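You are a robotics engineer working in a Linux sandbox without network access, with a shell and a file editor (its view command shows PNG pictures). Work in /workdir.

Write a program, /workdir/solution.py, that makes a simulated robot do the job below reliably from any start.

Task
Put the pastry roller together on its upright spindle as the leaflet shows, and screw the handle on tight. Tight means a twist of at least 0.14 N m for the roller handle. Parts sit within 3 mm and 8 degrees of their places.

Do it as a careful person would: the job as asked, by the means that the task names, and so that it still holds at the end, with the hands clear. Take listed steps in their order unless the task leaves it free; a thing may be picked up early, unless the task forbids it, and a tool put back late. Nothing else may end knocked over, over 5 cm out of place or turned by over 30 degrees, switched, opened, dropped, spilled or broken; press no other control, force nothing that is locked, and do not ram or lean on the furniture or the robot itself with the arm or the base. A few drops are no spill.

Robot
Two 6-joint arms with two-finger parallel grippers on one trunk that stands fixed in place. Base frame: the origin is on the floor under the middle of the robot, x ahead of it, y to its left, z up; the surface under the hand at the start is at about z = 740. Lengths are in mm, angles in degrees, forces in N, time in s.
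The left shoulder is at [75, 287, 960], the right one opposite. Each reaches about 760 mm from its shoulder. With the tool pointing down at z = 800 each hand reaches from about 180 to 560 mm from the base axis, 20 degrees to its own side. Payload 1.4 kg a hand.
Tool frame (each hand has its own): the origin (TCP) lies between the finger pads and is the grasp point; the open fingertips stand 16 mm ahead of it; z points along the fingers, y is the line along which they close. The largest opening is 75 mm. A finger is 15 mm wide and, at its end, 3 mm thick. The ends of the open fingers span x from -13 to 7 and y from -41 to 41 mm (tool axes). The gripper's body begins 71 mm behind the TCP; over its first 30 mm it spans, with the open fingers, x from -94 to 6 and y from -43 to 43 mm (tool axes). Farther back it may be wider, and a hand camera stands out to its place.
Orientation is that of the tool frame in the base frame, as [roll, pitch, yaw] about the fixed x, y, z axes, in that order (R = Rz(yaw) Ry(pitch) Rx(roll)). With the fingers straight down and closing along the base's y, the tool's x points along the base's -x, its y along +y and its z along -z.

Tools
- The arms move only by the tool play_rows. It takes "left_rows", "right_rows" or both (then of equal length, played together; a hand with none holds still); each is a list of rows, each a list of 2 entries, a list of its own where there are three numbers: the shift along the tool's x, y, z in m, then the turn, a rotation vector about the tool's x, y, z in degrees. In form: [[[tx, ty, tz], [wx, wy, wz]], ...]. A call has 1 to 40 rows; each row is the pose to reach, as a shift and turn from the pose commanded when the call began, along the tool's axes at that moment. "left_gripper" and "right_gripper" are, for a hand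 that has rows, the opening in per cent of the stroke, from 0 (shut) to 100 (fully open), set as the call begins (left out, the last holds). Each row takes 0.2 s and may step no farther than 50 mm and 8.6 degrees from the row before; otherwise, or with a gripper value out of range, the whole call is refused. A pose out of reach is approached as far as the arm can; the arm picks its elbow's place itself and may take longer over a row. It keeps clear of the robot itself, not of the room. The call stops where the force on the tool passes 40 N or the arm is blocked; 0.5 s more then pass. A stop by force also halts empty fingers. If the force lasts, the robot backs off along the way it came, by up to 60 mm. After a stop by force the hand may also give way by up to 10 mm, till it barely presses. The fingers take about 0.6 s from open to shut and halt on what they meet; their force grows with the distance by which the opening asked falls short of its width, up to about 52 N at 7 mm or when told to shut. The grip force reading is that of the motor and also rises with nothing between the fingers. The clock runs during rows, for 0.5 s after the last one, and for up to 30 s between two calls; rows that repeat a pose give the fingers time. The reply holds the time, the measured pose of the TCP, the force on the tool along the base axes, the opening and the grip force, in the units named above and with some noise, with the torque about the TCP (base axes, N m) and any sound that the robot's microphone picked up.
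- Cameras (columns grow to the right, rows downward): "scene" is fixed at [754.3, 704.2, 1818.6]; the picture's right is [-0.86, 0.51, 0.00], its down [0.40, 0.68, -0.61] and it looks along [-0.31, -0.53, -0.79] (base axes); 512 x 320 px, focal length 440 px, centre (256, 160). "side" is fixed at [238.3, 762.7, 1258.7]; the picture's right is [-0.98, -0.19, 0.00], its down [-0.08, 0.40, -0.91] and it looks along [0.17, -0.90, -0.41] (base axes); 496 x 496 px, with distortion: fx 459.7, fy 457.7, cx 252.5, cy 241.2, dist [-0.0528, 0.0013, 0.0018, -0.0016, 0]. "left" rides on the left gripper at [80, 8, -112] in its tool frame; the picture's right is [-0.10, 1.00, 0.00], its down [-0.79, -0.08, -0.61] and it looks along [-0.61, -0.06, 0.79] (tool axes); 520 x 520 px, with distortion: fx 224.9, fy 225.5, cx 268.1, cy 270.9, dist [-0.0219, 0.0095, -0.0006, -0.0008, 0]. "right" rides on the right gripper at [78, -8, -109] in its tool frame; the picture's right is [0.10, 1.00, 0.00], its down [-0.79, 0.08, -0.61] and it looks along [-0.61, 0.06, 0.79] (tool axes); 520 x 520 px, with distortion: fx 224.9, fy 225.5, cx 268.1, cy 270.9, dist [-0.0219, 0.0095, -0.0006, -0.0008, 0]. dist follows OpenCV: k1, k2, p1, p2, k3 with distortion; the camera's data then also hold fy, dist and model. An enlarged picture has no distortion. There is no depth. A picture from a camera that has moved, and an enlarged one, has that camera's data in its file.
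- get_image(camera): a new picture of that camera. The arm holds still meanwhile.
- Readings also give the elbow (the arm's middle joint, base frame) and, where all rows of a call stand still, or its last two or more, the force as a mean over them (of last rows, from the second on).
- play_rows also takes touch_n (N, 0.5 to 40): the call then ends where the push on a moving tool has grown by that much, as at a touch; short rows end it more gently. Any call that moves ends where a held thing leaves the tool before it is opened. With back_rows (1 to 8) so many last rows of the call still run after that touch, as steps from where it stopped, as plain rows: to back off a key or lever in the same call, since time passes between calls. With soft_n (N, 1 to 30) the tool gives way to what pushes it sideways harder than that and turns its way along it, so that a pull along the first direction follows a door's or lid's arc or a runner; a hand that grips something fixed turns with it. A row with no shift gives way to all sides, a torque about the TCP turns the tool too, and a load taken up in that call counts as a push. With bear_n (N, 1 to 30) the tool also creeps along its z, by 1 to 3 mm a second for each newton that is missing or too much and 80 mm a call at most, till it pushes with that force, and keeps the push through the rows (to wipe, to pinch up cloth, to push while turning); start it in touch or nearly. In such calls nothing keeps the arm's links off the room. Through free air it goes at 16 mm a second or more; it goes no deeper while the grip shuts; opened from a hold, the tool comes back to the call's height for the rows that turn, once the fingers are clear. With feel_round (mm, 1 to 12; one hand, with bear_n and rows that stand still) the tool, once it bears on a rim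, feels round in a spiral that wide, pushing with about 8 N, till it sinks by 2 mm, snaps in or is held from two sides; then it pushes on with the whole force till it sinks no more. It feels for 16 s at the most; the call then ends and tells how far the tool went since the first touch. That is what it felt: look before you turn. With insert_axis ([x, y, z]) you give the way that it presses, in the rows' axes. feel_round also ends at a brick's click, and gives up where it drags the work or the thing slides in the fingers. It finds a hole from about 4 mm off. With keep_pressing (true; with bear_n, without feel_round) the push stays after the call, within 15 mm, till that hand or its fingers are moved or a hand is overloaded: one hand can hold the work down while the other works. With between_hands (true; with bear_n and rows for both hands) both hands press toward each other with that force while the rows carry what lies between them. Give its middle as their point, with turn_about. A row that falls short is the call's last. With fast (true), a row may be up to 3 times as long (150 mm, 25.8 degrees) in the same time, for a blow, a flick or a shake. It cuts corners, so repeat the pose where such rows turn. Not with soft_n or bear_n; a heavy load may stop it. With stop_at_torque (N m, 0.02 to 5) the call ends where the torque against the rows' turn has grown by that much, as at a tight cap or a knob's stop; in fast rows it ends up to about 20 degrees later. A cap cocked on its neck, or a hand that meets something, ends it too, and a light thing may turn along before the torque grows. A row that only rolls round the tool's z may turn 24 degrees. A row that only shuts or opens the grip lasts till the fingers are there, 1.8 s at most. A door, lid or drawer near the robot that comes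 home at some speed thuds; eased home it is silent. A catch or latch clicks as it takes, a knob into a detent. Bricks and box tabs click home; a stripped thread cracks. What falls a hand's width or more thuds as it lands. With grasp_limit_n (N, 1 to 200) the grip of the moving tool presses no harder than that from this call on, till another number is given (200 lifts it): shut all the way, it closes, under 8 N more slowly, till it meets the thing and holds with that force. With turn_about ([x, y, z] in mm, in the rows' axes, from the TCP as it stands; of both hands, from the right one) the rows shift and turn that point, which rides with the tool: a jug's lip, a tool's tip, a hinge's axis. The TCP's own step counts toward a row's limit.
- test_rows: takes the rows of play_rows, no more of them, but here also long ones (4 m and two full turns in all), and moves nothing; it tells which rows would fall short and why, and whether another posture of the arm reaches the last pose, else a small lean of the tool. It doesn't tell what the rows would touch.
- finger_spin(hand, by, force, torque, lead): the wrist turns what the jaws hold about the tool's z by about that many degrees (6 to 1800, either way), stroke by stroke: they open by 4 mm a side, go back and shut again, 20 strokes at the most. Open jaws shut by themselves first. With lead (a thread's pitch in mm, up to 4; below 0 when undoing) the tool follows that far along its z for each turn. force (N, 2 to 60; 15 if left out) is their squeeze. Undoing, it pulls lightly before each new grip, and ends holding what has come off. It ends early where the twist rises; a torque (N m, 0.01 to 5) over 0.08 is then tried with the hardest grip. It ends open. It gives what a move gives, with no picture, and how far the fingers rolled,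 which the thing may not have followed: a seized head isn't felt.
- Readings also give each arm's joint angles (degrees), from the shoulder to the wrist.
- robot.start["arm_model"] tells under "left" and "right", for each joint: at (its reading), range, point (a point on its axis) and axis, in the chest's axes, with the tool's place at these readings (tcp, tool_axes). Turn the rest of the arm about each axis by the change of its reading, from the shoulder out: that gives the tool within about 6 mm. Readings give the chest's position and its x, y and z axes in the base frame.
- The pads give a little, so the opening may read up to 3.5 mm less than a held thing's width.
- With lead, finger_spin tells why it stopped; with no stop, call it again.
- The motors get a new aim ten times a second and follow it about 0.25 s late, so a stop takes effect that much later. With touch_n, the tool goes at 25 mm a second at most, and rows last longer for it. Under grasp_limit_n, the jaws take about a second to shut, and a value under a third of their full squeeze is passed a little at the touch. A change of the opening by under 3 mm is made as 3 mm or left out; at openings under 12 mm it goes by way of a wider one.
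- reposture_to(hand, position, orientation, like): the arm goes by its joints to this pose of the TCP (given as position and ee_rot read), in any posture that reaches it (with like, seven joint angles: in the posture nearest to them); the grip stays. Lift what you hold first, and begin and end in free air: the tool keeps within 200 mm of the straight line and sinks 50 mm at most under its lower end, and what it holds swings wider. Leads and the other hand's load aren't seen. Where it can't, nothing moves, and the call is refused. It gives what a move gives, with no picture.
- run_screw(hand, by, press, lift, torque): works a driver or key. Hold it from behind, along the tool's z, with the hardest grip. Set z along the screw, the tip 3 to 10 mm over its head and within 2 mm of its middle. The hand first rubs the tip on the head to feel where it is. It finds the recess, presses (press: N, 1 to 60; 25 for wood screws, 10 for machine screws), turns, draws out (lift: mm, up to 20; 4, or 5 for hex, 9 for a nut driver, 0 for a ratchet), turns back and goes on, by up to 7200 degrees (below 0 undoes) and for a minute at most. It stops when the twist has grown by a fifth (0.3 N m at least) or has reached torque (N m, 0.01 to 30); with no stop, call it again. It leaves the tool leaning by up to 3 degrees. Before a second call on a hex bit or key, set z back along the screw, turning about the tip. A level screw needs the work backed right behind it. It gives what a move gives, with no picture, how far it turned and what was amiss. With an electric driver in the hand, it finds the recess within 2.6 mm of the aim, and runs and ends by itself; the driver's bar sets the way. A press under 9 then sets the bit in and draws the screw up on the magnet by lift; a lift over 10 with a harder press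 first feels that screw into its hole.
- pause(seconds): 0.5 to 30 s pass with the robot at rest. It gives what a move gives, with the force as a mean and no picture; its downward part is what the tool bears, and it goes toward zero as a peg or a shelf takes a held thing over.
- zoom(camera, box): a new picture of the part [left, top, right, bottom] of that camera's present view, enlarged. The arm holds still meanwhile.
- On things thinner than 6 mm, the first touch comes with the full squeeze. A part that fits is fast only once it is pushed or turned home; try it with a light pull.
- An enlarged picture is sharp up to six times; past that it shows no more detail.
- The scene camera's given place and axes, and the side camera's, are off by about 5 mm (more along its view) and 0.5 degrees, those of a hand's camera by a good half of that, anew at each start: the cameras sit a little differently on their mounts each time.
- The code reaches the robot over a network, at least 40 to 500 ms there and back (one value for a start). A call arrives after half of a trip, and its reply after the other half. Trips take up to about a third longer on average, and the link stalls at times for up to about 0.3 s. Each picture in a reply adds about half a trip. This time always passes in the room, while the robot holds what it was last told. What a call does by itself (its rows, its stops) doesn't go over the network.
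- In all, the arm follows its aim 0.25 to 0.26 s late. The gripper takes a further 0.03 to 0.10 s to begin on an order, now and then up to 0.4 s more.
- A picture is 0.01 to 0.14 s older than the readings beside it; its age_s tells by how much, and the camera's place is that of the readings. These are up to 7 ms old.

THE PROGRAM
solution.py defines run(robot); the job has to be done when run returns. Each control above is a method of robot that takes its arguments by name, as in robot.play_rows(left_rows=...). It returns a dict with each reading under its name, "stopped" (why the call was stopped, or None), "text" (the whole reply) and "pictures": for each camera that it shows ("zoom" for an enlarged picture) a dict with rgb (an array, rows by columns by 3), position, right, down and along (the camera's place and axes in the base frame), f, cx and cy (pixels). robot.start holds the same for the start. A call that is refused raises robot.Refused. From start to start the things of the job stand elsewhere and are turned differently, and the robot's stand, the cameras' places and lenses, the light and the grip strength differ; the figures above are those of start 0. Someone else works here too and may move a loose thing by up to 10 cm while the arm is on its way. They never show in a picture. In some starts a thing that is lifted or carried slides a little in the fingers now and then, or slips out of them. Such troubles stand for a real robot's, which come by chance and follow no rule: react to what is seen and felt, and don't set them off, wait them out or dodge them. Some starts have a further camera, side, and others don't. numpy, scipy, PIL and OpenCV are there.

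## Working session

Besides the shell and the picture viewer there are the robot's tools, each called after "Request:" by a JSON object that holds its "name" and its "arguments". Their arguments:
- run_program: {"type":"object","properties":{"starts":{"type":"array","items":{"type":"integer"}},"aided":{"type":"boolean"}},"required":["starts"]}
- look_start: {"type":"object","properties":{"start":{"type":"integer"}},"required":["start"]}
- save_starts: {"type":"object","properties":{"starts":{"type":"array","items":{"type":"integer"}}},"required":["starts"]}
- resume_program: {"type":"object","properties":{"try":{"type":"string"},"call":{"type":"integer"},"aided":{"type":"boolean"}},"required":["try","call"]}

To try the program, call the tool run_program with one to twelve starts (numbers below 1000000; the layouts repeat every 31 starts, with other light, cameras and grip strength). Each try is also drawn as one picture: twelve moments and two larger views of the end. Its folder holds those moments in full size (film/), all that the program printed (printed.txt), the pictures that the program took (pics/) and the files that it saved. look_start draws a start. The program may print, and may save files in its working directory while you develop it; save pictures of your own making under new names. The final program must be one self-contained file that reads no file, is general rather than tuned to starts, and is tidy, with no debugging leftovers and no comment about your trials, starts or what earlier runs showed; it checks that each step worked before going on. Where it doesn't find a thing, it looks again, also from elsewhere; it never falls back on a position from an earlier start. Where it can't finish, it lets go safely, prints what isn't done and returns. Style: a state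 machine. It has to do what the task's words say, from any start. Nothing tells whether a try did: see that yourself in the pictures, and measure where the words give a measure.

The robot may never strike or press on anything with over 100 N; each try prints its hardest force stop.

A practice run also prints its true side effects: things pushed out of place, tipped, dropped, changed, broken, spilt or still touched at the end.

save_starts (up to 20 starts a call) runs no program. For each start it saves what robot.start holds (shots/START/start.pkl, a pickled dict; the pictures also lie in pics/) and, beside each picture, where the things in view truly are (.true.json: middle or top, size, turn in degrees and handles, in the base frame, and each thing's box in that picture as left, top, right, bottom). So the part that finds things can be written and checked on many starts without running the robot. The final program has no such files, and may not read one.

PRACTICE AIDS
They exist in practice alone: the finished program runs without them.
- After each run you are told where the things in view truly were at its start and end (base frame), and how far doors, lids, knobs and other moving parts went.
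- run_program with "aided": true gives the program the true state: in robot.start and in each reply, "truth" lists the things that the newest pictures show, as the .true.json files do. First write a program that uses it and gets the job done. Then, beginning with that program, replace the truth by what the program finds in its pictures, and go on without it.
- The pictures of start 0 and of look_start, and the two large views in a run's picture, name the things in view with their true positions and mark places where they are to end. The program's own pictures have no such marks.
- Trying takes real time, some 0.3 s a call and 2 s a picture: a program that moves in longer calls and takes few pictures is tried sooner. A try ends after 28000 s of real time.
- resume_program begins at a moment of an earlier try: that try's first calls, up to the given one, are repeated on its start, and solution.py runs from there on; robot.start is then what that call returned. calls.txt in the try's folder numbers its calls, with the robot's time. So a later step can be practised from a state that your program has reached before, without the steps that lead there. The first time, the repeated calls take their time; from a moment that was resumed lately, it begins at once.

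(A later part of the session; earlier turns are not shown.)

```bash
cd /workdir/dev; cat src/e_room.py src/f_plan.py
```

```text
# ---------------------------------------------------------------------------- room to move

FINGER = ((16, -5, 3), (8, -12, 4.5), (-2, -22, 6.5), (-12, -30, 9), (-25, -42, 14),
          (-39, -54, 20), (-52, -82, 25))  # sections: z, farthest x, thickness
PARKED = np.array([-4.0, -28.0, 100.0, 78.0, 90.0, 0.0])
PLATFORM = np.array([162.0, 865.0])  # x and z of the front top edge of the robot's own platform


@lru_cache(maxsize=None)
def hand_balls(side, gap):
    """Balls (x, y, z, radius) in the tool frame that cover the hand."""
    balls = [(x, way * (gap / 2 + out), z, 0 if z > -20 else 4)
             for z, far, thickness in FINGER for x in np.linspace(7, far, 3 + (far < -50) * 2)
             for way in (1, -1) for out in (0, thickness)]
    balls += [(x, y, -75, 16) for x in np.linspace(-82, -7, 5) for y in np.linspace(-32, 32, 4)]
    balls += [(-44, 0, z, 34) for z in range(-100, -201, -25)]
    balls += [(x, 5 * side, -121, 8) for x in range(0, 80, 15)]  # the camera's stalk
    balls += [(87 + 0.79 * a + 0.61 * b, 7 * side + y, -121 + 0.61 * a - 0.79 * b, 6)
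              for a, b, y in product((-7, 7), repeat=3)]
    return np.array(balls)


def arm_balls(arm, q, gap, load=np.zeros((0, 4))):
    """Balls in the base frame that cover an arm, its hand and the balls of its load."""
    point, axes = arm.pose_at(q)
    balls = np.r_[hand_balls(arm.side, round(gap)), load]
    balls[:, :3] = point + balls[:, :3] @ axes.T
    shoulder, elbow, wrist, cuff = arm_chain(arm.side, q + arm.offsets)[0] + arm.shift
    outward = unit(np.cross(cuff - wrist, level_direction(-arm.side * q[0] + 90)))
    links = np.r_[np.linspace(shoulder, elbow, 4), np.linspace(elbow, wrist, 8),
                  np.linspace(wrist, cuff, 3), [cuff + 55 * outward]]
    return np.r_[balls, np.c_[links, np.full(len(links), 38.0)]]


def off_platform(balls):
    """The least gap from balls to the robot's own platform."""
    beyond = np.maximum(balls[:, [0, 2]] - PLATFORM, 0)
    return (np.linalg.norm(beyond, axis=1) - balls[:, 3]).min()


def apart(balls, others):
    """The least gap between the larger balls of two sets."""
    a, b = balls[balls[:, 3] > 5], others[others[:, 3] > 5]
    return (np.linalg.norm(a[:, None, :3] - b[:, :3], axis=-1) - a[:, 3:] - b[:, 3]).min()


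def signed_distance(mask):
    return ndimage.distance_transform_edt(~mask) - ndimage.distance_transform_edt(mask)


class Bench:
    """What stands on the table, and how much room it leaves."""
    CELL, CORNER, CELLS = 4.0, np.array([100.0, -700.0]), (220, 350)
    CLUTTER_HEIGHT = 45.0

    def __init__(self):
        self.plate, self.things, self.stack = None, [], []
        self.bare = np.zeros(self.CELLS, bool)
        self.clutter = self.backdrop = np.zeros(self.CELLS)
        cells = np.moveaxis(np.indices(self.CELLS), 0, -1) * self.CELL + self.CORNER
        self.grid = np.dstack([cells, np.full(self.CELLS, TABLE)])

    @property
    def top(self):
        return top_of(self.stack)

    def on_spindle(self, z):
        return np.r_[self.plate.point[:2], z]

    def chart(self, views):
        """Chart as clutter all that is neither bare table nor a known thing.

        Clutter well behind the spindle, such as the leaflet, is taken to rise steeply.
        """
        for view in views:
            self.bare |= view.look_up(view.mask("wood"), self.grid)
        for thing in self.things + [self.plate]:
            self.bare |= distance_to(thing, self.grid) < 22
        clutter = ndimage.binary_opening(~self.bare, np.ones((3, 3)))
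        self.clutter = signed_distance(clutter) * self.CELL
        behind = ndimage.binary_opening(clutter & (self.grid[..., 0] > self.plate.point[0] + 130),
                                        np.ones((10, 10)))
        self.backdrop = signed_distance(behind) * self.CELL

    def charted(self, chart, points):
        cells = np.round((points[..., :2] - self.CORNER) / self.CELL)
        cells = np.clip(cells, 0, np.array(self.CELLS) - 1).astype(int)
        return chart[cells[..., 0], cells[..., 1]]

    def room(self, balls, but=None):
        """The least gap from balls to the spindle, the clutter and all things but one."""
        points, height = balls[:, :3], balls[:, 2] - TABLE
        gaps = [np.maximum(self.charted(self.clutter, points), height - self.CLUTTER_HEIGHT),
                0.93 * self.charted(self.backdrop, points) + 0.37 * height]
        gaps += [distance_to(thing, points) for thing in self.things + [self.plate] if thing is not but]
        aside = flat_distance(points, self.plate.point)
        gaps += [np.hypot(np.maximum(aside - radius, 0), np.maximum(points[:, 2] - z, 0)) - 4
                 for radius, z in ((26.0 if self.stack else 21.0, self.top), (SHAFT_RADIUS, TIP))]
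        return (np.min(gaps, axis=0) - balls[:, 3]).min()

    def update(self, view, near):
        """Take over from a close view where the things round a point now lie."""
        seen = [thing for thing in take_stock([view], self.plate)[1]
                if flat_distance(thing.point, near) < 170]
        moved = np.array([[min(flat_distance(a.point, b.point), 130) if a.kind is b.kind else 130
                           for b in self.things] for a in seen]).reshape(len(seen), len(self.things))
        known = {i: self.things[j] for i, j in zip(*linear_sum_assignment(moved)) if moved[i, j] < 130}
        for i, thing in known.items():
            thing.point, thing.axis = seen[i].point, seen[i].axis
        return list(known.values())


def clearance(bench, arm, q, gap, other, load=np.zeros((0, 4))):
    """The room that an arm has in a posture, with the balls of the other arm given."""
    balls = arm_balls(arm, q, gap, load)
    return min(bench.room(balls), (balls[:, 2] - balls[:, 3]).min() - TABLE - 12,
               off_platform(balls) - 4, apart(balls, other) - 30)


def sweep(a, b):
    """A measure, in degrees, of how far the arm moves between postures."""
    return np.max(abs(b - a) * [1, 1, 1, 0.7, 0.6, 0.5], axis=-1)


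def joint_path(stops, step=3.0):
    path = []
    for a, b in zip(stops, stops[1:]):
        count = int(np.ceil(sweep(a, b) / step + 1e-6))
        path += [a + (b - a) * (k + 1) / count for k in range(count)]
    return path


def find_stops(start, goal, free):
    """Postures from start to goal with free ways between them, by growing a tree from each end."""
    chance = np.random.default_rng(0)
    trees = [[start]], [[goal]]
    for attempt in range(1200):
        grown_tree, other = trees if attempt % 2 else trees[::-1]
        branch = grown_tree[chance.integers(len(grown_tree))]
        if attempt:
            step = chance.normal([0, -0.8, 0, 0.2, 0, 0], [0.5, 0.8, 1, 1, 0.4, 0.4])
            q = np.clip(branch[-1] + step * chance.choice([4, 10, 20]), *(RANGES + [5, -5]).T)
            if q[0] < min(start[0], goal[0], 0) or not free(branch[-1], q):
                continue
            branch = branch + [q]
            grown_tree.append(branch)
        nearest = min(other, key=lambda stops: sweep(stops[-1], branch[-1]))
        if free(branch[-1], nearest[-1]):
            stops = branch + nearest[::-1]
            return stops if attempt % 2 else stops[::-1]
    return None


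def route(arm, goal, room_at):
    """A joint path to a posture that keeps clear of everything, slower where room is scarce."""
    ends = np.array([arm.q, goal])
    at_ends = np.array([room_at(q) for q in ends])

    def free(a, b):
        share = 0.0
        while share < 1:
            q = a + (b - a) * share
            spare = room_at(q) - min(20.0, *(at_ends - 4 + 0.6 * sweep(ends, q)))
            if spare < 0:
                return False
            share += max(spare / 14, 1.0) / max(sweep(a, b), 1.0)
        return True

    stops = find_stops(arm.q, goal, free) if at_ends[1] > 0 else None
    if stops is None:
        raise Setback(f"the {arm.name} arm finds no clear way")
    stops, path = [arm.q] + joint_path(stops, 6.0), [arm.q]
    while len(stops) > 1:  # cut the corners
        far = next(k for k in range(len(stops) - 1, 0, -1) if k == 1 or free(stops[0], stops[k]))
        path, stops = path + joint_path([stops[0], stops[far]], 3.0), stops[far:]
    pace = np.clip(np.array([room_at(q) for q in path[1:]]) / 13, 1.2, 3.5)
    time = np.r_[0, np.cumsum(sweep(np.array(path[:-1]), np.array(path[1:])) / pace)]
    rows = np.linspace(0, time[-1], int(time[-1]) + 2)[1:]
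    return list(np.array([np.interp(rows, time, joint) for joint in np.array(path).T]).T)


# ---------------------------------------------------------------------------- planning grasps

HOVER = 50.0  # how high the fingertips stand over a thing before they go down to it
STAND_OFF = 58.0  # how far the open hand draws back from the spindle
LEANS = (*range(-25, 46, 5), 48, 51, 53)  # beyond these the camera would meet the table


@dataclass
class Hold:
    """A thing in the fingers: its middle, its axis and its upward side as it lay, in tool axes."""
    kind: Kind
    point: np.ndarray
    axis: np.ndarray
    lay: np.ndarray

    @classmethod
    def of(cls, thing, pose):
        """The hold that comes of shutting the fingers, which centre the thing and square a handle."""
        point, axes = pose
        axis = unit(thing.axis @ axes * [1, thing.kind is not HANDLE, 1])
        return cls(thing.kind, (thing.point - point) @ axes * [1, 0, 1], axis, UP @ axes)

    @property
    def up(self):
        """The side that points up on the spindle; a handle's steel end goes down."""
        return -self.axis if self.kind is HANDLE else self.axis

    @property
    def balls(self):
        if self.kind is HANDLE:
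            return np.c_[self.point + np.outer(np.linspace(-26, 26, 5), self.axis), np.full(5, 16)]
        return np.c_[self.point + self.kind.radius * np.array(
            [np.cross(self.axis, way) for way in np.r_[np.eye(3), -np.eye(3)]]), np.full(6, 5)]

    def thing(self, pose):
        return Thing(self.kind, pose[0] + pose[1] @ self.point, pose[1] @ self.axis)

    def foot(self, pose):
        """The middle of the face that meets the spindle first."""
        return pose[0] + pose[1] @ (self.point - self.up * self.kind.height / 2)

    def pose(self, middle, yaw, up):
        """The pose of a hand heading toward yaw that holds the thing there with a side up."""
        axes = hand_axes(yaw, np.degrees(np.arctan2(-up[0], -up[2])))
        axes = turn_between(axes @ up, UP) @ axes
        return middle - axes @ self.point, axes

    def standing(self, foot, yaw):
        return self.pose(foot + self.kind.height / 2 * UP, yaw, self.up)


@dataclass
class Grasp:
    """A way to take a thing; yaw is the hand's heading at the spindle, if it can go straight there."""
    arm: Arm
    thing: Thing
    axes: np.ndarray
    gap: float
    askew: float = 0.0
    yaw: float = None

    def resembles(self, other):
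        return (self.arm is other.arm and flat_distance(self.thing.point, other.thing.point) < 15
                and np.linalg.norm(turn_vector(self.axes @ other.axes.T)) < 20)

    def square_up(self):
        """Turn about the plumb line so that the fingers close square to a handle."""
        across = np.cross(UP, self.thing.axis)
        self.axes = turn(wrap(heading(across) - heading(self.axes[:, 1]) + self.askew, 180) * UP) @ self.axes

    def pose(self, above=0.0):
        """The tool's pose with its lowest corner so high above the table."""
        corners = np.array(list(product((7, -5), (-self.gap / 2, self.gap / 2), (16,)))) @ self.axes.T
        z = TABLE + above - corners[:, 2].min()
        if self.thing.kind is HANDLE:
            middle = self.thing.point - 6 * self.thing.axis
            ahead = (z - above - middle[2]) / -self.axes[2, 2]
            return middle - ahead * self.axes[:, 2] + above * UP, self.axes
        lean = np.degrees(np.arctan2(-self.axes[2, 0], -self.axes[2, 2]))
        ahead = unit(np.cross(self.axes[:, 1], UP)) * (5.5 - 0.11 * max(lean, 0))
        return np.r_[(self.thing.point - ahead - self.axes @ FINGERTIP)[:2], z], self.axes


def grasps_of(arm, thing):
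    """Ways to set the fingers round a thing, each with what it costs in awkwardness."""
    width = 2 * thing.kind.radius
    bearing = arm.bearing(thing.point)
    for spare in (24, 13):
        gap, cost = min(width + spare, 75.0), (24 - spare) * 0.8
        if thing.kind is HANDLE:
            for end, lean, roll, askew in product((1, -1), LEANS, (0, 15, -15, 28, -28),
                                                  (0, 20, -20)):
                axes = turn(roll * thing.axis) @ hand_axes(heading(-end * thing.axis) + askew, lean)
                yield (cost + 0.5 * abs(lean + 12) + 2 * abs(roll) + 3 * abs(askew),
                       Grasp(arm, thing, axes, min(gap + abs(askew) / 2, 75.0), askew))
        else:
            for lean, swing in product(LEANS, range(-105, 106, 15)):
                yield (cost + 0.5 * abs(lean - 25) + 4 * max(lean - 45, 0) + 0.12 * abs(swing),
                       Grasp(arm, thing, hand_axes(bearing + swing, lean), gap))


def in_sight(thing, pose):
    """Whether the hand's camera sees a thing past the edge of the robot's platform."""
    ray = np.linspace(pose[0] + pose[1] @ LENS, thing.point - [thing.kind.radius, 0, 0], 15)
    ray = ray[ray[:, 2] > PLATFORM[1] - 30]
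    return len(ray) == 0 or off_platform(np.c_[ray, np.zeros(len(ray))]) > 8


def room_for(bench, grasp):
    """The least gap to other things on the way down to a grasp; None if it is out of reach."""
    arm, gaps = grasp.arm, []
    for above in (0.0, 20.0, HOVER):
        q = arm.joints_for(grasp.pose(above), 5.0, 3.0)
        if q is None:
            return None
        balls = arm_balls(arm, q, grasp.gap)
        outward = (arm.side * balls[:, 1] + balls[:, 3]).max()
        if (off_platform(balls) < 17 or not in_sight(grasp.thing, grasp.pose(above))
                or (balls[:, 2] - balls[:, 3] < TABLE + 3)[balls[:, 3] > 5].any()
                or outward > max(375, arm.side * grasp.thing.point[1] + 130)):
            return None
        gaps += [bench.room(balls, grasp.thing), off_platform(balls) - 14]
    return min(gaps)


def can_stand(bench, arm, hold, yaw, heights, spare=6.0, back=0.0):
    """Whether an arm can hold a part on the spindle, with its foot at each of some heights."""
    feet = [bench.on_spindle(z) - back * level_direction(yaw) for z in heights]
    qs = [arm.joints_for(hold.standing(foot, yaw), spare, 12.0) for foot in feet]
    return (all(q is not None for q in qs)
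            and clearance(bench, arm, qs[0], 50, arm_balls(arm.partner, PARKED, 75)) > 12)


def half_stroke(bench, arm, hold):
    """How far to each side of its bearing an arm can swing round with the handle."""
    bearing = arm.bearing(bench.plate.point)
    return next((swing for swing in (60, 55, 50, 45, 40) if all(
        can_stand(bench, arm, hold, bearing + way * swing, [SHOULDER], 10.0) for way in (1, -1))), None)


def yaw_at_spindle(bench, arm, hold):
    """A heading with which an arm can put what it holds on the spindle; None if there is none."""
    bearing = arm.bearing(bench.plate.point)
    if hold.kind is HANDLE:
        fits = (can_stand(bench, arm, hold, bearing, [TIP + 45, SHOULDER]) and half_stroke(bench, arm, hold)
                and can_stand(bench, arm, hold, bearing, [SHOULDER + 10], back=STAND_OFF))
        return bearing if fits else None
    return next((bearing + swing for swing in (0, 15, -15)
                 if can_stand(bench, arm, hold, bearing + swing, [TIP + 45, TIP - 90])), None)


def plan_grasp(bench, arms, things, failed):
    """The best way to take one of some things, unlike the grasps that have failed.

    It is one that leads straight to the spindle if possible.
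    """
    options = [(cost + 0.04 * abs(flat_distance(thing.point, arm_root(arm.side)) - 400)
                + 45 * sum(grasp.resembles(other) for other in failed), grasp)
               for arm in arms for thing in things for cost, grasp in grasps_of(arm, thing)]
    best, least, yaws = None, np.inf, {}
    for cost, grasp in sorted(options, key=lambda option: option[0]):
        if cost >= least:
            break
        room = room_for(bench, grasp)
        if room is None or room < 1.0:
            continue
        hold = Hold.of(grasp.thing, grasp.pose())
        key = grasp.arm.name, *np.round(hold.up, 2)
        if key not in yaws:
            yaws[key] = yaw_at_spindle(bench, grasp.arm, hold) if abs(hold.up[1]) < 0.1 else None
        grasp.yaw = yaws[key]
        cost += 3 * max(12 - room, 0) + (60 if grasp.yaw is None else 0)
        if cost < least:
            best, least = grasp, cost
    return best


def plan_spot(bench, arm, hold):
    """A pose in which to lay a held thing down where it is easier to take."""
    height = 13.0 if hold.kind is HANDLE else hold.kind.height / 2
    spots = bench.grid[::5, ::5].reshape(-1, 3) + height * UP
    room = np.min([bench.charted(bench.clutter, spots), distance_to(bench.plate, spots) - 25]
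                  + [distance_to(thing, spots) for thing in bench.things], axis=0)
    room -= 38 if hold.kind is HANDLE else hold.kind.radius
    costs = (abs(flat_distance(spots, arm_root(arm.side)) - 390) + 2 * np.maximum(330 - spots[:, 0], 0)
             + 3 * np.maximum(45 - room, 0) + np.maximum(arm.side * spots[:, 1] - 230, 0)
             + 0.15 * flat_distance(spots, arm.pose[0]) + 1000 * (room < 12))
    options = []
    for k, swing in product(np.argsort(costs)[:150], range(-150, 151, 30)):
        bearing = arm.bearing(spots[k])
        pose = hold.pose(spots[k], bearing + swing, hold.lay)
        amiss = wrap(heading(pose[1] @ -hold.axis) - bearing) if hold.kind is HANDLE else swing
        options.append((costs[k] + abs(amiss), pose))
    for cost, pose in sorted(options, key=lambda option: option[0]):
        gap = min(2 * hold.kind.radius + 20, 75.0)
        if cost < 1000 and (room_for(bench, Grasp(arm, hold.thing(pose), pose[1], gap)) or 0) > 8:
            return pose
    raise Setback(f"there is no free spot for the {hold.kind.name}")
```

```bash
cd /workdir/dev; head -c 29000 src/g_job.py
```

```text
# ---------------------------------------------------------------------------- the state machine

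# Where the left hand looks from (the right one mirrors it): place, heading and lean.
OUTLOOKS = (((300, 160, 1025), -10, 5), ((450, 230, 1025), -45, 16), ((470, 70, 1025), -10, 24),
            ((350, 90, 1025), -85, 18), ((340, 190, 1025), -122, 14), ((260, 230, 900), -25, 8))
STEPS_ALLOWED, SETBACKS_ALLOWED = 600, 24
AIMS = (0, 1, -1, 0, 2, -2, 1, -1, 3, -3)  # steps along the line of sight, in which a picture tells least
ENTERED, SEATED = 8.5, 3.6                 # gaps from collar to handle: on the thread, and screwed home
TIGHT = 0.14 * 1.4                         # N m, with a margin for the readings


@dataclass
class Visit:
    """What is known of one part's stay at the spindle."""
    arm: Arm
    hold: Hold
    yaw: float                                  # the hand's heading there
    tip: np.ndarray                             # where this arm sees the spindle's tip
    misses: int = 0                             # how often the part has missed the tip
    returns: int = 0                            # how often the hand has come back to look for it
    stroke: float = 0.0                         # how far to each side the hand swings with the handle
    tops: dict = field(default_factory=dict)    # the collar's top, as seen from angles along that swing
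    twists: list = field(default_factory=list)  # the torque read along each stroke
    squeeze: float = 10.0                       # the grip for turning it


class Job:
    """Each state is a method that does one step, checks it and returns the next state."""

    def __init__(self, robot):
        self.robot, self.bench = robot, Bench()
        left, right = Arm(robot, "left"), Arm(robot, "right")
        self.arms = [left, right]
        left.partner, right.partner = right, left
        self.arm, self.grasp, self.hold = left, None, None
        self.visit = None            # the last visit to the spindle, till its part is seen in place
        self.failed, self.setbacks = [], 0

    def run(self):
        state = self.calibrate
        for _ in range(STEPS_ALLOWED):
            try:
                state = state()
            except (Setback, self.robot.Refused) as setback:
                print(f"Setback: {setback}.")
                self.setbacks += 1
                state = self.recover
            if state is None:
                return
            if self.setbacks > SETBACKS_ALLOWED:
                break
        self.give_up()

    # ------------------------------------------------------------------------ shared moves

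    @property
    def missing(self):
        return LEAFLET[len(self.bench.stack):]

    @property
    def wanted(self):
        return self.missing[0] if self.missing else HANDLE

    def way_to(self, goal):
        """A path for the working arm through free air to a posture."""
        arm = self.arm
        other = arm_balls(arm.partner, arm.partner.q, arm.partner.gap)
        load = self.hold.balls if self.hold else np.zeros((0, 4))

        def room_at(q):
            return clearance(self.bench, arm, q, arm.gap, other, load)

        if not arm.aim_known and room_at(arm.q) > 25 and inverse(arm.side, arm.read)[1] > 30:
            arm.reset_aim(arm.q)
        return route(arm, goal, room_at)

    def travel(self, pose):
        self.arm.move(self.way_to(self.arm.path([pose])[0]))

    def park(self):
        self.arm.move(self.way_to(PARKED))

    def use(self, arm):
        if arm is not self.arm:
            self.park()
            self.arm = arm

    def settle(self, pose):
        """Come down on a pose from above, so that the joints' slack always lies the same way."""
        arm, high = self.arm, (pose[0] + 22 * UP, pose[1])
        above = arm.path([high])[0]
        aside = above + [1.3, 0, 0, 0, 2, -2]
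        arm.move(self.way_to(aside) + joint_path([aside, above], 0.6) + arm.line(pose, 4.5, high))

    @property
    def gripping(self):
        return -7.5 < self.arm.gap - 2 * self.hold.kind.radius < 2

    def check_grip(self):
        if not self.gripping:
            raise Setback(f"the fingers stand {self.arm.gap} mm apart and hold no {self.hold.kind.name}")

    def let_go(self):
        self.arm.grip(2 * self.hold.kind.radius + 24)
        self.hold = None

    def lift(self):
        self.arm.shift_by((HOVER + 5) * UP, 6.0, free=True)

    def draw_back(self):
        if not self.missing:
            self.arm.move(self.swing(0, 7.5))
        backward = unit(np.cross(UP, self.arm.pose[1][:, 1]))
        self.arm.shift_by(STAND_OFF * backward + 8 * UP, 8.0, free=True)

    # ------------------------------------------------------------------------ looking round

    def outlooks(self, arm):
        """Poses to look at the table from; after each setback they lie somewhat elsewhere."""
        way = level_direction(137.0 * self.setbacks) * min(self.setbacks, 1)
        poses = [((point + 25 * way) * [1, arm.side, 1], hand_axes((yaw + 18 * way[1]) * arm.side, lean))
                 for point, yaw, lean in OUTLOOKS]
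        return [q for q in map(arm.joints_for, poses)
                if q is not None and off_platform(arm_balls(arm, q, 75)) > 20]

    def overviews(self):
        return [View(self.robot.get_image(camera=name)["pictures"][name])
                for name in ("scene", "side") if name in self.robot.start["pictures"]]

    def calibrate(self):
        """Look at the table from several places, to learn the arms' errors and find the parts."""
        for arm in self.arms:
            arm.reset_aim(PARKED)
            arm.grip(75)
        views = self.overviews()
        for arm in self.arms:
            arm.mount, fits = np.zeros(3), []
            for q in self.outlooks(arm):
                arm.move(joint_path([arm.q, q]))
                views.append(arm.look())
                if max(fits, default=(0,))[0] < 0.75:
                    tips = arm.pose[0] + (FINGERTIP + [[0, 38, 0], [0, -38, 0]]) @ arm.pose[1].T
                    shift, strength = fit_fingers(arm.zoom(tips, 16), arm.pose, arm.gap)
                    fits.append((strength, *(-shift @ arm.pose[1])))
            arm.mount = np.array(max(fits)[1:])
            arm.wood = np.median([view.wood for view in views if view.arm is arm], axis=0)
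            arm.move(joint_path([arm.q, PARKED]))
        calibrate(self.arms, views)
        self.bench.plate, self.bench.things = take_stock(views)
        if self.bench.plate is None:
            raise Setback("the spindle's plate was not found")
        self.bench.chart(views)
        return self.choose

    def survey(self):
        """Look over the table again, with both hands, for what still lies there."""
        views = []
        for arm in self.arm, self.arm.partner:
            self.use(arm)
            for q in self.outlooks(arm):
                arm.move(self.way_to(q))
                views.append(arm.look())
        self.bench.things = take_stock(views + self.overviews(), self.bench.plate)[1]
        self.bench.chart(views)
        found = sum(thing.kind is self.wanted for thing in self.bench.things)
        if self.visit and self.visit.returns < 2 and found < self.missing.count(self.wanted):
            return self.revisit
        return self.choose

    # ------------------------------------------------------------------------ fetching a part

    def choose(self):
        """Pick a part of the wanted kind and a way to take it, or else a neighbour that is in the way."""
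        bench, kind, self.grasp = self.bench, self.wanted, None
        things = sorted((thing for thing in bench.things if thing.kind is kind), key=lambda thing: sum(
            flat_distance(thing.point, grasp.thing.point) < 15 for grasp in self.failed))
        things = things[:self.missing.count(kind)]
        if not things:
            raise Setback(f"no {kind.name} was found")
        self.grasp = plan_grasp(bench, self.arms, things, self.failed)
        if self.grasp is None:
            near = [other for other in bench.things
                    if other not in things and any(room_between(other, thing) < 35 for thing in things)]
            self.grasp = plan_grasp(bench, self.arms, near, self.failed)
            if self.grasp is None:
                raise Setback(f"no way was found to take the {kind.name}")
            self.grasp.yaw = None
        self.use(self.grasp.arm)
        return self.approach

    def approach(self):
        """Go over the thing and see just where it and its neighbours lie."""
        arm, grasp, thing = self.arm, self.grasp, self.grasp.thing
        arm.grip(grasp.gap, grasp_limit_n=200)
        self.travel(grasp.pose(HOVER))
        expected = thing.point
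        self.bench.update(arm.look(), expected)
        if flat_distance(thing.point, expected) < 25:
            self.measure(thing, 11)
            if thing.kind is HANDLE:
                grasp.square_up()
            if (room_for(self.bench, grasp) or 0) > 0:
                return self.take
        self.failed.append(grasp)
        return self.choose

    def measure(self, thing, reach):
        """Fit a thing on the table in a close look, which also tells the table's height."""
        size = 36 if thing.kind is HANDLE else min(thing.kind.radius, 19)
        view = self.arm.zoom([thing.point], size + reach + 3)
        point, axis, strength = best_fit(view, thing.kind, thing.point, thing.axis, reach, UP)
        if strength < FAINT:
            raise Setback(f"the {thing.kind.name} does not show where it was seen")
        self.arm.raise_by((thing.point - point)[2])
        thing.point = np.r_[point[:2], thing.point[2]]
        if thing.kind is HANDLE:
            thing.axis = unit(axis * [1, 1, 0])

    def take(self):
        """Go down round the thing till the fingertips touch the table, shut them and lift it."""
        arm, grasp, thing = self.arm, self.grasp, self.grasp.thing
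        for _ in range(4):
            self.settle(grasp.pose(30.0))
            arm.nudge(grasp.pose(30.0), FINGERTIP, 1.2)
            arm.shift_by((grasp.pose(-2.0)[0] - arm.pose[0]) * UP, 3.0, touch_n=14)
            self.measure(thing, 6)
            miss = arm.pose[0] - grasp.pose()[0]
            ahead = miss @ unit(np.cross(grasp.axes[:, 1], UP))
            if (abs(ahead) < 5 if thing.kind is HANDLE else -3.5 < ahead < 2) and miss[2] < 4:
                break
        else:
            raise Setback(f"the fingers did not come down round the {thing.kind.name}")
        self.hold = Hold.of(thing, arm.pose)
        arm.grip(0)
        self.bench.things.remove(thing)
        self.check_grip()
        self.lift()
        self.check_grip()
        if grasp.yaw is None:
            return self.lay_aside
        self.visit = Visit(arm, self.hold, grasp.yaw, self.expected_tip)
        return self.align

    def lay_aside(self):
        """Lay the held thing where it can be taken in a way that suits the spindle."""
        arm, hold = self.arm, self.hold
        point, axes = plan_spot(self.bench, arm, hold)
        self.travel((point + HOVER * UP, axes))
        self.check_grip()
        arm.follow(arm.line((point + 12 * UP, axes), 6.0))
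        arm.follow(arm.line((point - 3 * UP, axes), 2.0), touch_n=12)
        thing, height = hold.thing(arm.pose), hold.thing((point, axes)).point[2]
        axis = unit(thing.axis * [1, 1, 0]) if thing.kind is HANDLE else UP
        self.bench.things.insert(0, Thing(thing.kind, np.r_[thing.point[:2], height], axis))
        self.let_go()
        self.visit = None
        self.lift()
        return self.choose

    # ------------------------------------------------------------------------ putting a part on the spindle

    @property
    def expected_tip(self):
        return self.bench.on_spindle(TIP) if self.arm.tip is None else self.arm.tip

    def sight(self):
        """Fit the held part and the spindle's tip in one close look."""
        arm, hold, visit = self.arm, self.hold, self.visit
        part, axes, handle = hold.thing(arm.pose), arm.pose[1], hold.kind is HANDLE
        top, low, reach = (25, 14, 12) if handle else (4, 24, 11 if arm.tip is None else 8)
        view = arm.zoom([part.point + top * UP, visit.tip - low * UP], 12 + reach)
        point, axis, strength = best_fit(view, hold.kind, part.point, part.axis, 5, axes[:, 1],
                                         axes @ hold.lay)
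        if strength < FAINT:
            raise Setback(f"the {hold.kind.name} does not show in the fingers")
        if not handle and np.linalg.norm(weigh_depth(view, point, part.point, 0) - part.point) < 2.5:
            point = weigh_depth(view, point, part.point, 0.25)  # it has not slid since it was taken
        hold.point, hold.axis = (point - arm.pose[0]) @ axes, axis @ axes
        tip, _, strength = fit_tip(view, self.expected_tip, reach, self.bench.stack)
        if strength < FAINT:
            arm.tip = None
            raise Setback("the spindle's tip does not show")
        visit.tip = weigh_depth(view, tip, self.expected_tip, 1.0 if handle or arm.tip is None else 0.6)

    def sight_closely(self):
        """Fit the handle's steel end and the tip right under it, in a still closer look."""
        arm, hold, visit = self.arm, self.hold, self.visit
        foot, axes = hold.foot(arm.pose), arm.pose[1]
        view = arm.zoom([foot + 10 * UP, visit.tip - 19 * UP], 8)
        seen, _, strength = fit_upright(view, ferrule_shape, foot, axes @ hold.up, (3, 3, 6, 1, 2))
        tip, _, tip_strength = fit_tip(view, visit.tip, 3.5, self.bench.stack)
        if min(strength, tip_strength) > FAINT:
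            hold.point, visit.tip = hold.point + (seen - foot) @ axes, tip

    @property
    def aim(self):
        """Where to set the held part's foot: on the tip, or after a miss a little before or behind it."""
        step = 1.3 if self.hold.kind is HANDLE else 2.5
        return self.visit.tip + step * AIMS[self.visit.misses] * level_direction(self.visit.yaw)

    def centre(self, point):
        """Nudge the held part plumb over a point, and say how far off it stays."""
        arm, hold = self.arm, self.hold
        foot = hold.foot(arm.pose)
        return arm.nudge(hold.standing(np.r_[point[:2], foot[2]], self.visit.yaw),
                         (foot - arm.pose[0]) @ arm.pose[1], 0.5 if hold.kind is HANDLE else 1.0)

    @property
    def height(self):
        """How high the held part's foot stands over the spindle's tip."""
        return (self.hold.foot(self.arm.pose) - self.visit.tip)[2]

    def lower_to(self, height, step, **options):
        self.arm.shift_by((height - self.height) * UP, step, **options)
        self.check_grip()

    def align(self):
        """Bring the held part upright over the spindle's tip, so high that it does not hide it."""
        arm, hold = self.arm, self.hold
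        height = 10 + 0.6 * hold.kind.radius
        for _ in range(6):
            self.settle(hold.standing(self.aim + height * UP, self.visit.yaw))
            self.check_grip()
            if self.height < height - 5:
                continue
            self.sight()
            if (flat_distance(hold.foot(arm.pose), self.aim) < 6 and self.height > height - 8
                    and angle_between(arm.pose[1] @ hold.up, UP) < 3 and self.centre(self.aim) < 2):
                return self.enter
        raise Setback(f"the {hold.kind.name} did not come over the spindle's tip")

    def enter(self):
        """Lower the part over the tip; the handle, which has little play, after another look."""
        handle = self.hold.kind is HANDLE
        if self.height > 7:
            self.lower_to(5.0, 3.0)
        if handle:
            self.sight_closely()
        self.centre(self.aim)
        self.lower_to(-7.0, 1.5, touch_n=18)
        if handle:
            return self.engage if self.see_joint()[1] < ENTERED else self.retry
        return self.thread if self.height < -4 else self.retry

    def retry(self):
        """Lift a part that has missed the tip, for another try."""
        self.lower_to(12.0, 3.0)
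        self.visit.misses += 1
        if self.visit.misses == len(AIMS):
            raise Setback(f"the {self.hold.kind.name} does not go over the spindle's tip")
        return self.align

    def thread(self):
        """Bring the ring down the shaft as far as the hand can go, and let it slide home."""
        arm, hold = self.arm, self.hold
        low = self.visit.tip[2] - min(TIP - self.bench.top - 4, 76)
        goal = hold.standing(np.r_[hold.foot(arm.pose)[:2], low], self.visit.yaw)
        arm.follow(arm.line(goal, 3.0), touch_n=20)
        self.let_go()
        self.draw_back()
        return self.inspect

    def inspect(self):
        """See that the ring rests on the stack."""
        arm, kind = self.arm, self.wanted
        seat = self.visit.tip + (self.bench.top + kind.height / 2 - TIP) * UP
        view = arm.zoom([seat], 34)
        point = fit_part(view, kind, seat, UP, 8)[0]
        if colour_on_top(view, kind, point) != kind.colour or abs(point[2] - seat[2]) > 6:
            raise Setback(f"the {kind.name} does not show on the stack")
        self.bench.stack.append(kind)
        arm.tip, self.visit = self.visit.tip, None
        return self.choose

    # ------------------------------------------------------------------------ screwing the handle on

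    def see_joint(self):
        """The collar's top, and the gap that is left between it and the handle."""
        arm = self.arm
        if self.hold:
            foot, reach, most = self.hold.foot(arm.pose), 4.0, 20.0
        else:
            foot, reach, most = self.visit.tip - 5 * UP, 10.0, 12.0
        view = arm.zoom([foot - (most + 5) * UP, foot + 8 * UP], 15 + reach)
        foot, gap, strength = fit_joint(view, foot, reach, most)
        if strength < FAINT:
            raise Setback("the handle does not show on the spindle")
        return foot - gap * UP, gap

    def swing(self, end, step, height=4.0):
        """The path on which the hand goes round the spindle, to an angle from the visit's heading."""
        arm, visit = self.arm, self.visit
        start = wrap(heading(np.cross(arm.pose[1][:, 1], UP)) - visit.yaw)
        angles = np.linspace(start, end, int(abs(end - start) / step) + 2)[1:]
        known, tops = zip(*sorted(visit.tops.items()))
        feet = np.array([np.interp(angles, known, way) for way in np.array(tops).T]).T + height * UP
        return arm.path([visit.hold.standing(foot, visit.yaw + angle) for foot, angle in zip(feet, angles)])

    def engage(self):
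        """Turn the handle back and then on, and try with a light pull whether its thread has caught."""
        arm, visit = self.arm, self.visit
        visit.stroke = half_stroke(self.bench, arm, self.hold) or 35
        visit.tops = {0: visit.tip + (SHOULDER - TIP) * UP}
        self.bench.stack.append(HANDLE)
        for end in visit.stroke, -visit.stroke:
            arm.follow(self.swing(end, 5.0, 1.0))
            self.check_grip()
        low = arm.pose[0][2]
        for _ in range(3):
            if arm.pose[0][2] < low + 4:
                arm.shift_by((low + 9 - arm.pose[0][2]) * UP, 2.0, touch_n=12)
        try:
            caught = self.see_joint()[1] < ENTERED
        finally:
            arm.shift_by((low - arm.pose[0][2]) * UP, 2.0, touch_n=12)
        if not caught:
            self.bench.stack.pop()
            return self.retry
        self.let_go()
        return self.regrip

    def regrip(self):
        """Swing back round the handle with open fingers and take it again, lightly."""
        arm, visit, hold = self.arm, self.visit, self.visit.hold
        hold.point, hold.axis = np.array([hold.point[0], 0, 2.5]), unit(hold.axis * [1, 0, 1])
        for end in -visit.stroke, visit.stroke:
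            if end not in visit.tops:
                arm.move(self.swing(end, 7.5))
                visit.tops[end] = self.see_joint()[0]
        arm.move(self.swing(visit.stroke, 7.5))
        self.hold = hold
        arm.grip(0, grasp_limit_n=visit.squeeze)
        self.check_grip()
        return self.screw

    def screw(self):
        """One stroke.  The light grip is a clutch: a tight handle presses the fingers apart and slips by."""
        arm, visit, gaps, twists = self.arm, self.visit, [], []
        path = self.swing(-visit.stroke, 5.0)
        for piece in path[:-9], path[-9:-6], path[-6:-3], path[-3:]:
            arm.follow(piece)
            gaps.append(arm.gap)
            twists.append(arm.twist)
        self.let_go()
        visit.twists.append(twists)
        if np.ptp(gaps) > 1.4:
            idle = np.percentile(visit.twists, 30, axis=0)
            if max(twists - idle) > TIGHT and self.see_joint()[1] < SEATED:
                return self.finish
            visit.squeeze = min(visit.squeeze + 2, 20)
        if len(visit.twists) % 24 == 0:
            raise Setback("the handle does not come tight")
        return self.regrip

    def finish(self):
        self.draw_back()
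        self.park()
        print("The roller is assembled and its handle is tight.")

    # ------------------------------------------------------------------------ setbacks

    def back_off(self):
        """Open empty fingers, and bring the hand into free air: off the spindle, or up from the table."""
        arm = self.arm
        if self.hold and not (self.missing and self.gripping):
            self.let_go()
        point = arm.pose[0]
        if self.bench.plate and flat_distance(point, self.bench.plate.point) < 35 and point[2] > SEAT:
            if self.hold:
                arm.shift_by(max(TIP + 30 - self.hold.foot(arm.pose)[2], 0) * UP, 3.0, touch_n=20)
            else:
                self.draw_back()
        elif point[2] < TABLE + 70:
            arm.shift_by((TABLE + 75 - point[2]) * UP, 4.0, touch_n=20)

    def recover(self):
        """Get clear; then put down what is still in the fingers, or look for what is not."""
        if self.grasp:
            self.failed.append(self.grasp)
            self.grasp = None
        self.back_off()
        if self.bench.plate is None:
            return self.calibrate
        if self.hold:
            return self.lay_aside
        return self.survey if self.missing else self.revisit

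    def revisit(self):
        """Go back to the spindle, to see whether the part that was brought there is on it."""
        visit, handle = self.visit, self.wanted is HANDLE
        self.use(visit.arm)
        arm, visit.returns = self.arm, visit.returns + 1
        yaw = visit.yaw + 10 * (-1) ** visit.returns * (not handle)
        pose = visit.hold.standing(visit.tip + max(self.bench.top - TIP, -60) * UP * (not handle), yaw)
        arm.grip(75)
        self.travel((pose[0] - STAND_OFF * level_direction(yaw), pose[1]))
        if not handle:
            return self.inspect
        self.bench.stack = list(LEAFLET[:-1])
        top, gap = self.see_joint()
        if gap > ENTERED:
            raise Setback("the handle is not on its thread")
        self.bench.stack.append(HANDLE)
        visit.stroke, visit.tops = visit.stroke or 35, {0: top}
        arm.move(arm.line(visit.hold.standing(top + 4 * UP, yaw), 6.0))
        return self.regrip

    def set_down(self):
        """Lower the held thing where the hand is, till it touches, and let go of it."""
        self.arm.shift_by((TABLE + 10 - self.arm.pose[0][2]) * UP, 4.0, touch_n=12)
        self.let_go()
        self.back_off()

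    def give_up(self):
        """Put down what is held, draw the hand clear and tell what is left undone."""
        steps = self.back_off, self.lay_aside, self.set_down, self.park
        for step in steps if self.bench.plate else ():
            try:
                if self.hold or step in (self.back_off, self.park):
                    step()
            except (Setback, self.robot.Refused) as setback:
                print(f"While drawing clear: {setback}.")
        undone = [f"the {kind.name} is not on" for kind in self.missing] + ["the handle is not tight"]
        print(f"Not done: {'; '.join(undone)}.")


def run(robot):
    Job(robot).run()
```

```bash
cd /workdir/dev; cat t14.py; cat spy.py; cat build.sh; cat common.py | head -40; ls ../runs | tail -12
```

```text
from common import *
from sol import *
import types,time
np.set_printoptions(precision=0,suppress=True,linewidth=200)
KN={k.name:k for k in (CRIMPER,SPIKED,LONG,SHORT,COLLAR,HANDLE)}
class R:
    Refused=KeyError
import sys
for s in (map(int,sys.argv[1:]) if len(sys.argv)>1 else range(31)):
    T=truth(s); sp=[t for t in T if 'spindle' in t['name']]
    if not sp:
        P=[t for c in('scene','side') for t in find_things(View(load(s)['pictures'][c])) if t.kind is PLATE]
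        if not P: continue
        sp=[dict(centre=P[0].point,yaw=wrap(heading(P[0].axis)+90,180)-90)]
    rob=R(); rob.start=load(s); j=Job(rob); b=j.bench
    b.plate=Thing(PLATE,np.r_[sp[0]['centre'][:2],744.],level_direction(sp[0]['yaw']))
    b.things=[Thing(KN[t['name']],np.array(t['centre'],float),level_direction(t['yaw']+180) if 'handle' in t['name'] else UP) for t in T if t['name'] in KN]
    L=(b.grid-b.plate.point)@turn([0,0,sp[0]['yaw']+90]); b.bare=(L[...,0]>-240)&((L[...,0]<225)|(abs(L[...,1])>260))&(L[...,1]>-520)&~((L[...,1]>325)&(L[...,0]<100)&(L[...,0]>-180))
    b.chart([]); out=[]; t0=time.time(); rows=0
    for a in j.arms:
        a.q=PARKED.copy(); a.aim_known=True
        def mv(path,a=a,**k):
            global rows,tl; rows+=len(path); a.q=path[-1]
        a.move=mv
    _t=j.travel; tl=[]
    def trv(g):
        t=time.time(); _t(g); tl.append(time.time()-t)
    j.travel=trv
    try:
      for kind in LEAFLET:
        th=[t for t in b.things if t.kind is kind]
        if not th: out.append('?'); b.stack.append(kind); continue
        for k in range(4):
            g=plan_grasp(b,j.arms,th,[])
            if g is None: out.append('NONE'+str(th[0].point)); break
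            j.use(g.arm); a=g.arm; a.gap=g.gap; j.travel(g.pose(HOVER)); room=room_for(b,g); j.hold=h=Hold.of(g.thing,g.pose()); b.things.remove(g.thing); a.gap=2*kind.radius
            out.append(f"{a.name[0]}{np.degrees(np.arctan2(-g.axes[2,0],-g.axes[2,2])):.0f}"+('' if room>8 else f'({room:.0f})')+('*' if g.yaw is None else ''))
            if g.yaw is not None:
                j.travel(h.standing(b.on_spindle(TIP+32),g.yaw)); j.hold=None; a.gap=g.gap
                p=h.standing(b.on_spindle(max(b.top+4,TIP-76)),g.yaw); a.q=a.joints_for((p[0]-58*level_direction(g.yaw)+8*UP,p[1])); break
            p=plan_spot(b,a,h); j.travel((p[0]+HOVER*UP,p[1])); j.hold=None; th=[h.thing(p)]; b.things+=th
        b.stack.append(kind)
    except Setback as e: out.append(str(e))
    print(s,*out,'rows',rows,f'{time.time()-t0:.0f}s route max {max(tl):.1f} med {np.median(tl):.2f}')


# ======== development harness (not part of the solution) ========
import pickle, time, traceback, builtins
np.set_printoptions(precision=1,suppress=True,linewidth=220)
LOG=open('log.txt','w'); KEEP=[]; JOB=[None]
def log(*a): builtins.print(*a,file=LOG,flush=True)
def print(*a): log('PRINT',*a); builtins.print(*a)
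class Spy:
    def __init__(s,r): s.r=r; s.start=r.start; s.truth=[]; s.Refused=r.Refused; s.n=0; s.t=0
    def __getattr__(s,n):
        def f(**k):
            s.n+=1; o=getattr(s.r,n)(**k); s.t=o.get('time_s',s.t)
            if n in('get_image','zoom'): s.truth=o.get('truth',[])
            if o.get('stopped'): log('    STOP',s.n,o['stopped'][:150])
            if n=='test_rows' and 'short' in o['text']: log('    TEST',s.n,o['text'][:150])
            for l in o.get('text','').split('\n'):
                if ': ' not in l[:45] or any(w in l for w in('sound','heard','reach')):
                    if n=='play_rows' and l and not l.startswith('stopped') and ('allow a turn' not in l or 'out of reach' in l): log('    TEXT',s.n,l[:200])
            return o
        return f
def tr(name,near):
    c=[np.array(t['centre'],float) for t in JOB[0].robot.truth if t['name']==name]
    return min(c,key=lambda p:np.linalg.norm(p-near)) if c else np.full(3,np.nan)
STATE=['']
def keep(v,**k):
    a=v.arm; j=JOB[0]
    KEEP.append(dict(tag=STATE[0],call=j.robot.n,jpg=cv2.imencode('.webp',v.rgb,[cv2.IMWRITE_WEBP_QUALITY,101])[1],focal=v.focal,centre=v.centre,dist=v.dist,given=v.given,origin=v.origin,axes=v.axes,wood=v.wood,name=a and a.name,pose=a and a.pose,read=a and a.read,gap=a and a.gap,truth=j.robot.truth,kind=j.wanted.name,**k))
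_init=View.__init__
def _vinit(s,*a,**k): _init(s,*a,**k); keep(s)
View.__init__=_vinit
def _wrapfit(name):
    f=globals()[name]
    def g(view,*a,**k):
        r=f(view,*a,**k); KEEP[-1].setdefault('fits',[]).append((name,[x.name if isinstance(x,Kind) else x for x in a if not callable(x)],r))
        if name!='fit_fingers':
            guess=a[1] if isinstance(a[0],Kind) else a[0]
            F=facing(view,r[0],UP)[1]*[-1,-1,1]; log(f'    {name} #{len(KEEP)-1} moved',(r[0]-guess)@F,'axis',r[1]@F*57.3,'s',round(float(r[2]),2))
        else: log('    fingers',r)
        return r
    globals()[name]=g
for _n in [n for n in('fit_part','fit_tip','fit_fingers') if n in globals()]: _wrapfit(_n)
def _wrapstate(name):
    f=getattr(Job,name)
    def g(s,*a,**k):
        STATE[0]=name; log(f'{name} call {s.robot.n} t {s.robot.t:.0f}',*((s.wanted.name,) if name=='choose' else ()))
        pickle.dump((s.robot.n,name,{k:v for k,v in snapshot(s).items()}),SNAP); SNAP.flush()
        r=f(s,*a,**k); a_=s.arm
        if name=='calibrate': log('  ',[(x.offsets,x.shift,x.mount) for x in s.arms],s.bench.plate.point,sorted(t.kind.name[:2] for t in s.bench.things)); cv2.imwrite('clutter.png',np.clip(np.minimum(s.bench.clutter*6+60,s.bench.backdrop*6),0,255).astype('u1')[::-1,::-1])
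        if name=='choose' and s.grasp: g_=s.grasp; log('  ',g_.arm.name,g_.thing.point,'yaw',round(heading(np.cross(g_.axes[:,1],UP))),'lean',round(np.degrees(np.arctan2(-g_.axes[2,0],-g_.axes[2,2]))),'roll',round(g_.axes[2,1]*57),'gap',g_.gap,'syaw',g_.yaw and round(g_.yaw))
        if name=='take': log('   hold',s.hold.point,'gap',a_.gap)
        return r
    g.__name__=name; setattr(Job,name,g)
SNAP=open('snap.pkl','wb'); import zlib
def snapshot(j):
    ids={}
    def pack(o):
        if isinstance(o,Kind): return ('K',o.name)
        if isinstance(o,View): return ('V',{k:pack(v) for k,v in o.__dict__.items() if k not in('rgb','tint')})
        if isinstance(o,(Arm,Thing,Grasp,Hold,Bench,Visit)):
            if id(o) in ids: return ('R',ids[id(o)])
            ids[id(o)]=len(ids); return ('O',ids[id(o)],type(o).__name__,{k:pack(v) for k,v in o.__dict__.items() if k not in('robot','reply','grid','bare')})
        if isinstance(o,(list,tuple)) and not (o and isinstance(o[0],np.ndarray)): return ('L',[pack(x) for x in o])
        if isinstance(o,np.ndarray) and o.size>9999: return ('Z',o.shape,zlib.compress(np.diff(np.clip(o,-120,120).round().astype('i1').ravel(),prepend=np.int8(0)).tobytes()))
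        return ('P',o)
    return {k:pack(v) for k,v in j.__dict__.items() if k!='robot' and not callable(v)}
def restore(j,snap):
    objs={}; kinds={k.name:k for k in(CRIMPER,SPIKED,LONG,SHORT,COLLAR,HANDLE,PLATE)}
    def un(p):
        if p[0]=='K': return kinds[p[1]]
        if p[0]=='R': return objs[p[1]]
        if p[0]=='Z': return np.cumsum(np.frombuffer(zlib.decompress(p[2]),'i1'),dtype='i1').reshape(p[1]).astype(float)
        if p[0]=='L': return [un(x) for x in p[1]]
        if p[0]=='P': return p[1].astype(float) if isinstance(p[1],np.ndarray) and p[1].dtype=='f2' else p[1]
        if p[0]=='V': o=View.__new__(View); o.__dict__.update({k:un(v) for k,v in p[1].items()}); return o
        c=globals()[p[2]]; o=Bench() if c is Bench else Arm(j.robot,'left') if c is Arm and 'left_position' in j.robot.start else c.__new__(c); objs[p[1]]=o
        if c is Arm: o.robot=j.robot
        o.__dict__.update({k:un(v) for k,v in p[3].items()})
        if c is Bench: o.bare=o.clutter>0
        return o
    j.__dict__.update({k:un(v) for k,v in snap.items()})
import inspect as _i
for _n,_f in list(Job.__dict__.items()):
    if _i.isfunction(_f) and _n not in('__init__','run','check_grip','lift','back_off','see_joint','let_go','park','draw_back','overviews','sight_closely','sight') and len(_i.signature(_f).parameters)==1: _wrapstate(_n)
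def _wrapsight(name):
    _sight=getattr(Job,name)
    def _s(s,*a):
        t0=s.visit.tip; h0=s.hold.point; r=_sight(s,*a); seen,tip=s.hold,s.visit.tip; c=seen.thing(s.arm.pose).point; F=np.array([level_direction(s.visit.yaw),level_direction(s.visit.yaw+90),UP]).T
        e=((c-tip)-(tr(seen.kind.name,c)-tr('roller spindle',tip)-105*UP))@F
        log('    ERR',seen.kind.name[:6],s.arm.name,e,'miss',(seen.foot(s.arm.pose)-tip)@F,'tilt',(s.arm.pose[1]@seen.up@F)[:2]*57.3,*(('close',(tip-t0)@F,s.arm.pose[1]@(seen.point-h0)@F) if name!='sight' else ()))
        return r
    setattr(Job,name,_s)
_wrapsight('sight'); _wrapsight('sight_closely')
_settle=Job.settle
def _se(s,pose,*a,**k):
    n=s.robot.n; r=_settle(s,pose,*a,**k); log('    settle',s.robot.n-n,s.arm.pose[0]-pose[0]); return r
Job.settle=_se
NUDGE=[0]; MOVES=[]
_play=Arm.play
def _pl(s,aims,**k):
    q0,a0=s.q,inverse(s.side,s.aim)[0]; r=_play(s,aims,**k)
    MOVES.append(dict(call=s.robot.n,t=s.robot.t,state=STATE[0],nudge=NUDGE[0],side=s.side,q0=q0,a0=a0,q1=s.q,a1=inverse(s.side,s.aim)[0],forth=s.forth.copy(),lag=s.lag.copy(),known=s.aim_known,ok=r,rows=len(aims),kind=JOB[0].hold and JOB[0].hold.kind.name,F=s.reply[s.name+'_contact_force'],gap=s.gap,opts=k)); return r
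Arm.play=_pl
_nudge=Arm.nudge
def _nu(s,*a):
    n=s.robot.n; NUDGE[0]=1; r=_nudge(s,*a); NUDGE[0]=0; log('    nudge',s.robot.n-n,round(r,1)); return r
Arm.nudge=_nu
_fj=fit_joint
QUIET=[0]
def fit_joint(v,p,*m):
    r=_fj(v,p,*m); j=JOB[0]; a=j.arm; T=j.robot.truth
    log('    joint #%d'%(len(KEEP)-1),r[0]-p,'gap',round(r[1],1),'s',round(float(r[2]),2),'F',a.reply[a.name+'_contact_force'],[(t['centre'],t['yaw'],t['tilt']) for t in T if t['name'] in('roller handle','roller spindle')]); return r
_follow=Arm.follow
def _fo(s,*a,**k):
    r=_follow(s,*a,**k)
    if STATE[0]=='screw':
        QUIET.append((s.gap,s.twist))
        if len(QUIET)==5: log('    gaps',[x[0] for x in QUIET[1:]],'Tz',[x[1] for x in QUIET[1:]],'grip',s.reply[s.name+'_grip_force'],'F',s.reply[s.name+'_contact_force']); del QUIET[1:]
    return r
Arm.follow=_fo
RESUME=None
def run(robot):
    t0=time.time()
    try:
        if RESUME:
            j=Job.__new__(Job); j.robot=Spy(robot); JOB[0]=j; f=open(f'/workdir/runs/{RESUME[0]}/snap.pkl','rb')
            while True:
                n,name,snap=pickle.load(f)
                if n==RESUME[1] and name==RESUME[2]: break
            base=Job.__new__(Job)
            if 'left_position' in robot.start: Job.__init__(j,j.robot)
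            restore(j,snap); j.robot.n=n
            first=getattr(j,RESUME[3] if len(RESUME)>3 else name); j.calibrate=first
        else: j=Job(Spy(robot)); JOB[0]=j
        j.run()
    except Exception: log(traceback.format_exc()); raise
    finally: log('END',round(time.time()-t0),'s real',len(KEEP),'pics'); [pickle.dump(KEEP[i:i+60],open('keep%s.pkl'%(i//60 or ''),'wb')) for i in range(0,len(KEEP),60)]; pickle.dump(MOVES,open('moves.pkl','wb'))
#!/bin/bash
cd /workdir/dev; cat src/*.py > sol.py; cat sol.py "$@" > ../solution.py
import pickle, json, numpy as np, cv2, glob, os
from PIL import Image
def load(s): return pickle.load(open(f'/workdir/shots/{s}/start.pkl','rb'))
def truth(s):
    out={}
    for f in glob.glob(f'/workdir/shots/{s}/pics/*.true.json'):
        for t in json.load(open(f))['things']:
            out[(t['name'],tuple(t.get('centre',t.get('top',[]))))]=t
    return list(out.values())
def montage(ims,cols,name,labels=None):
    h=max(i.shape[0] for i in ims); w=max(i.shape[1] for i in ims)
    rows=(len(ims)+cols-1)//cols
    M=np.zeros((rows*h,cols*w,3),np.uint8)
    for k,i in enumerate(ims):
        if i.ndim==2: i=np.dstack([i]*3)
        i=np.ascontiguousarray(i).copy()
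        if labels: cv2.putText(i,str(labels[k]),(4,16),0,0.55,(255,255,0),2)
        M[k//cols*h:k//cols*h+i.shape[0],k%cols*w:k%cols*w+i.shape[1]]=i
    Image.fromarray(M).save(name)
026_start11
026_start17
026_start19
026_start29
026_start5
027_start0
027_start11
027_start17
027_start19
027_start29
027_start5
028_start29
```

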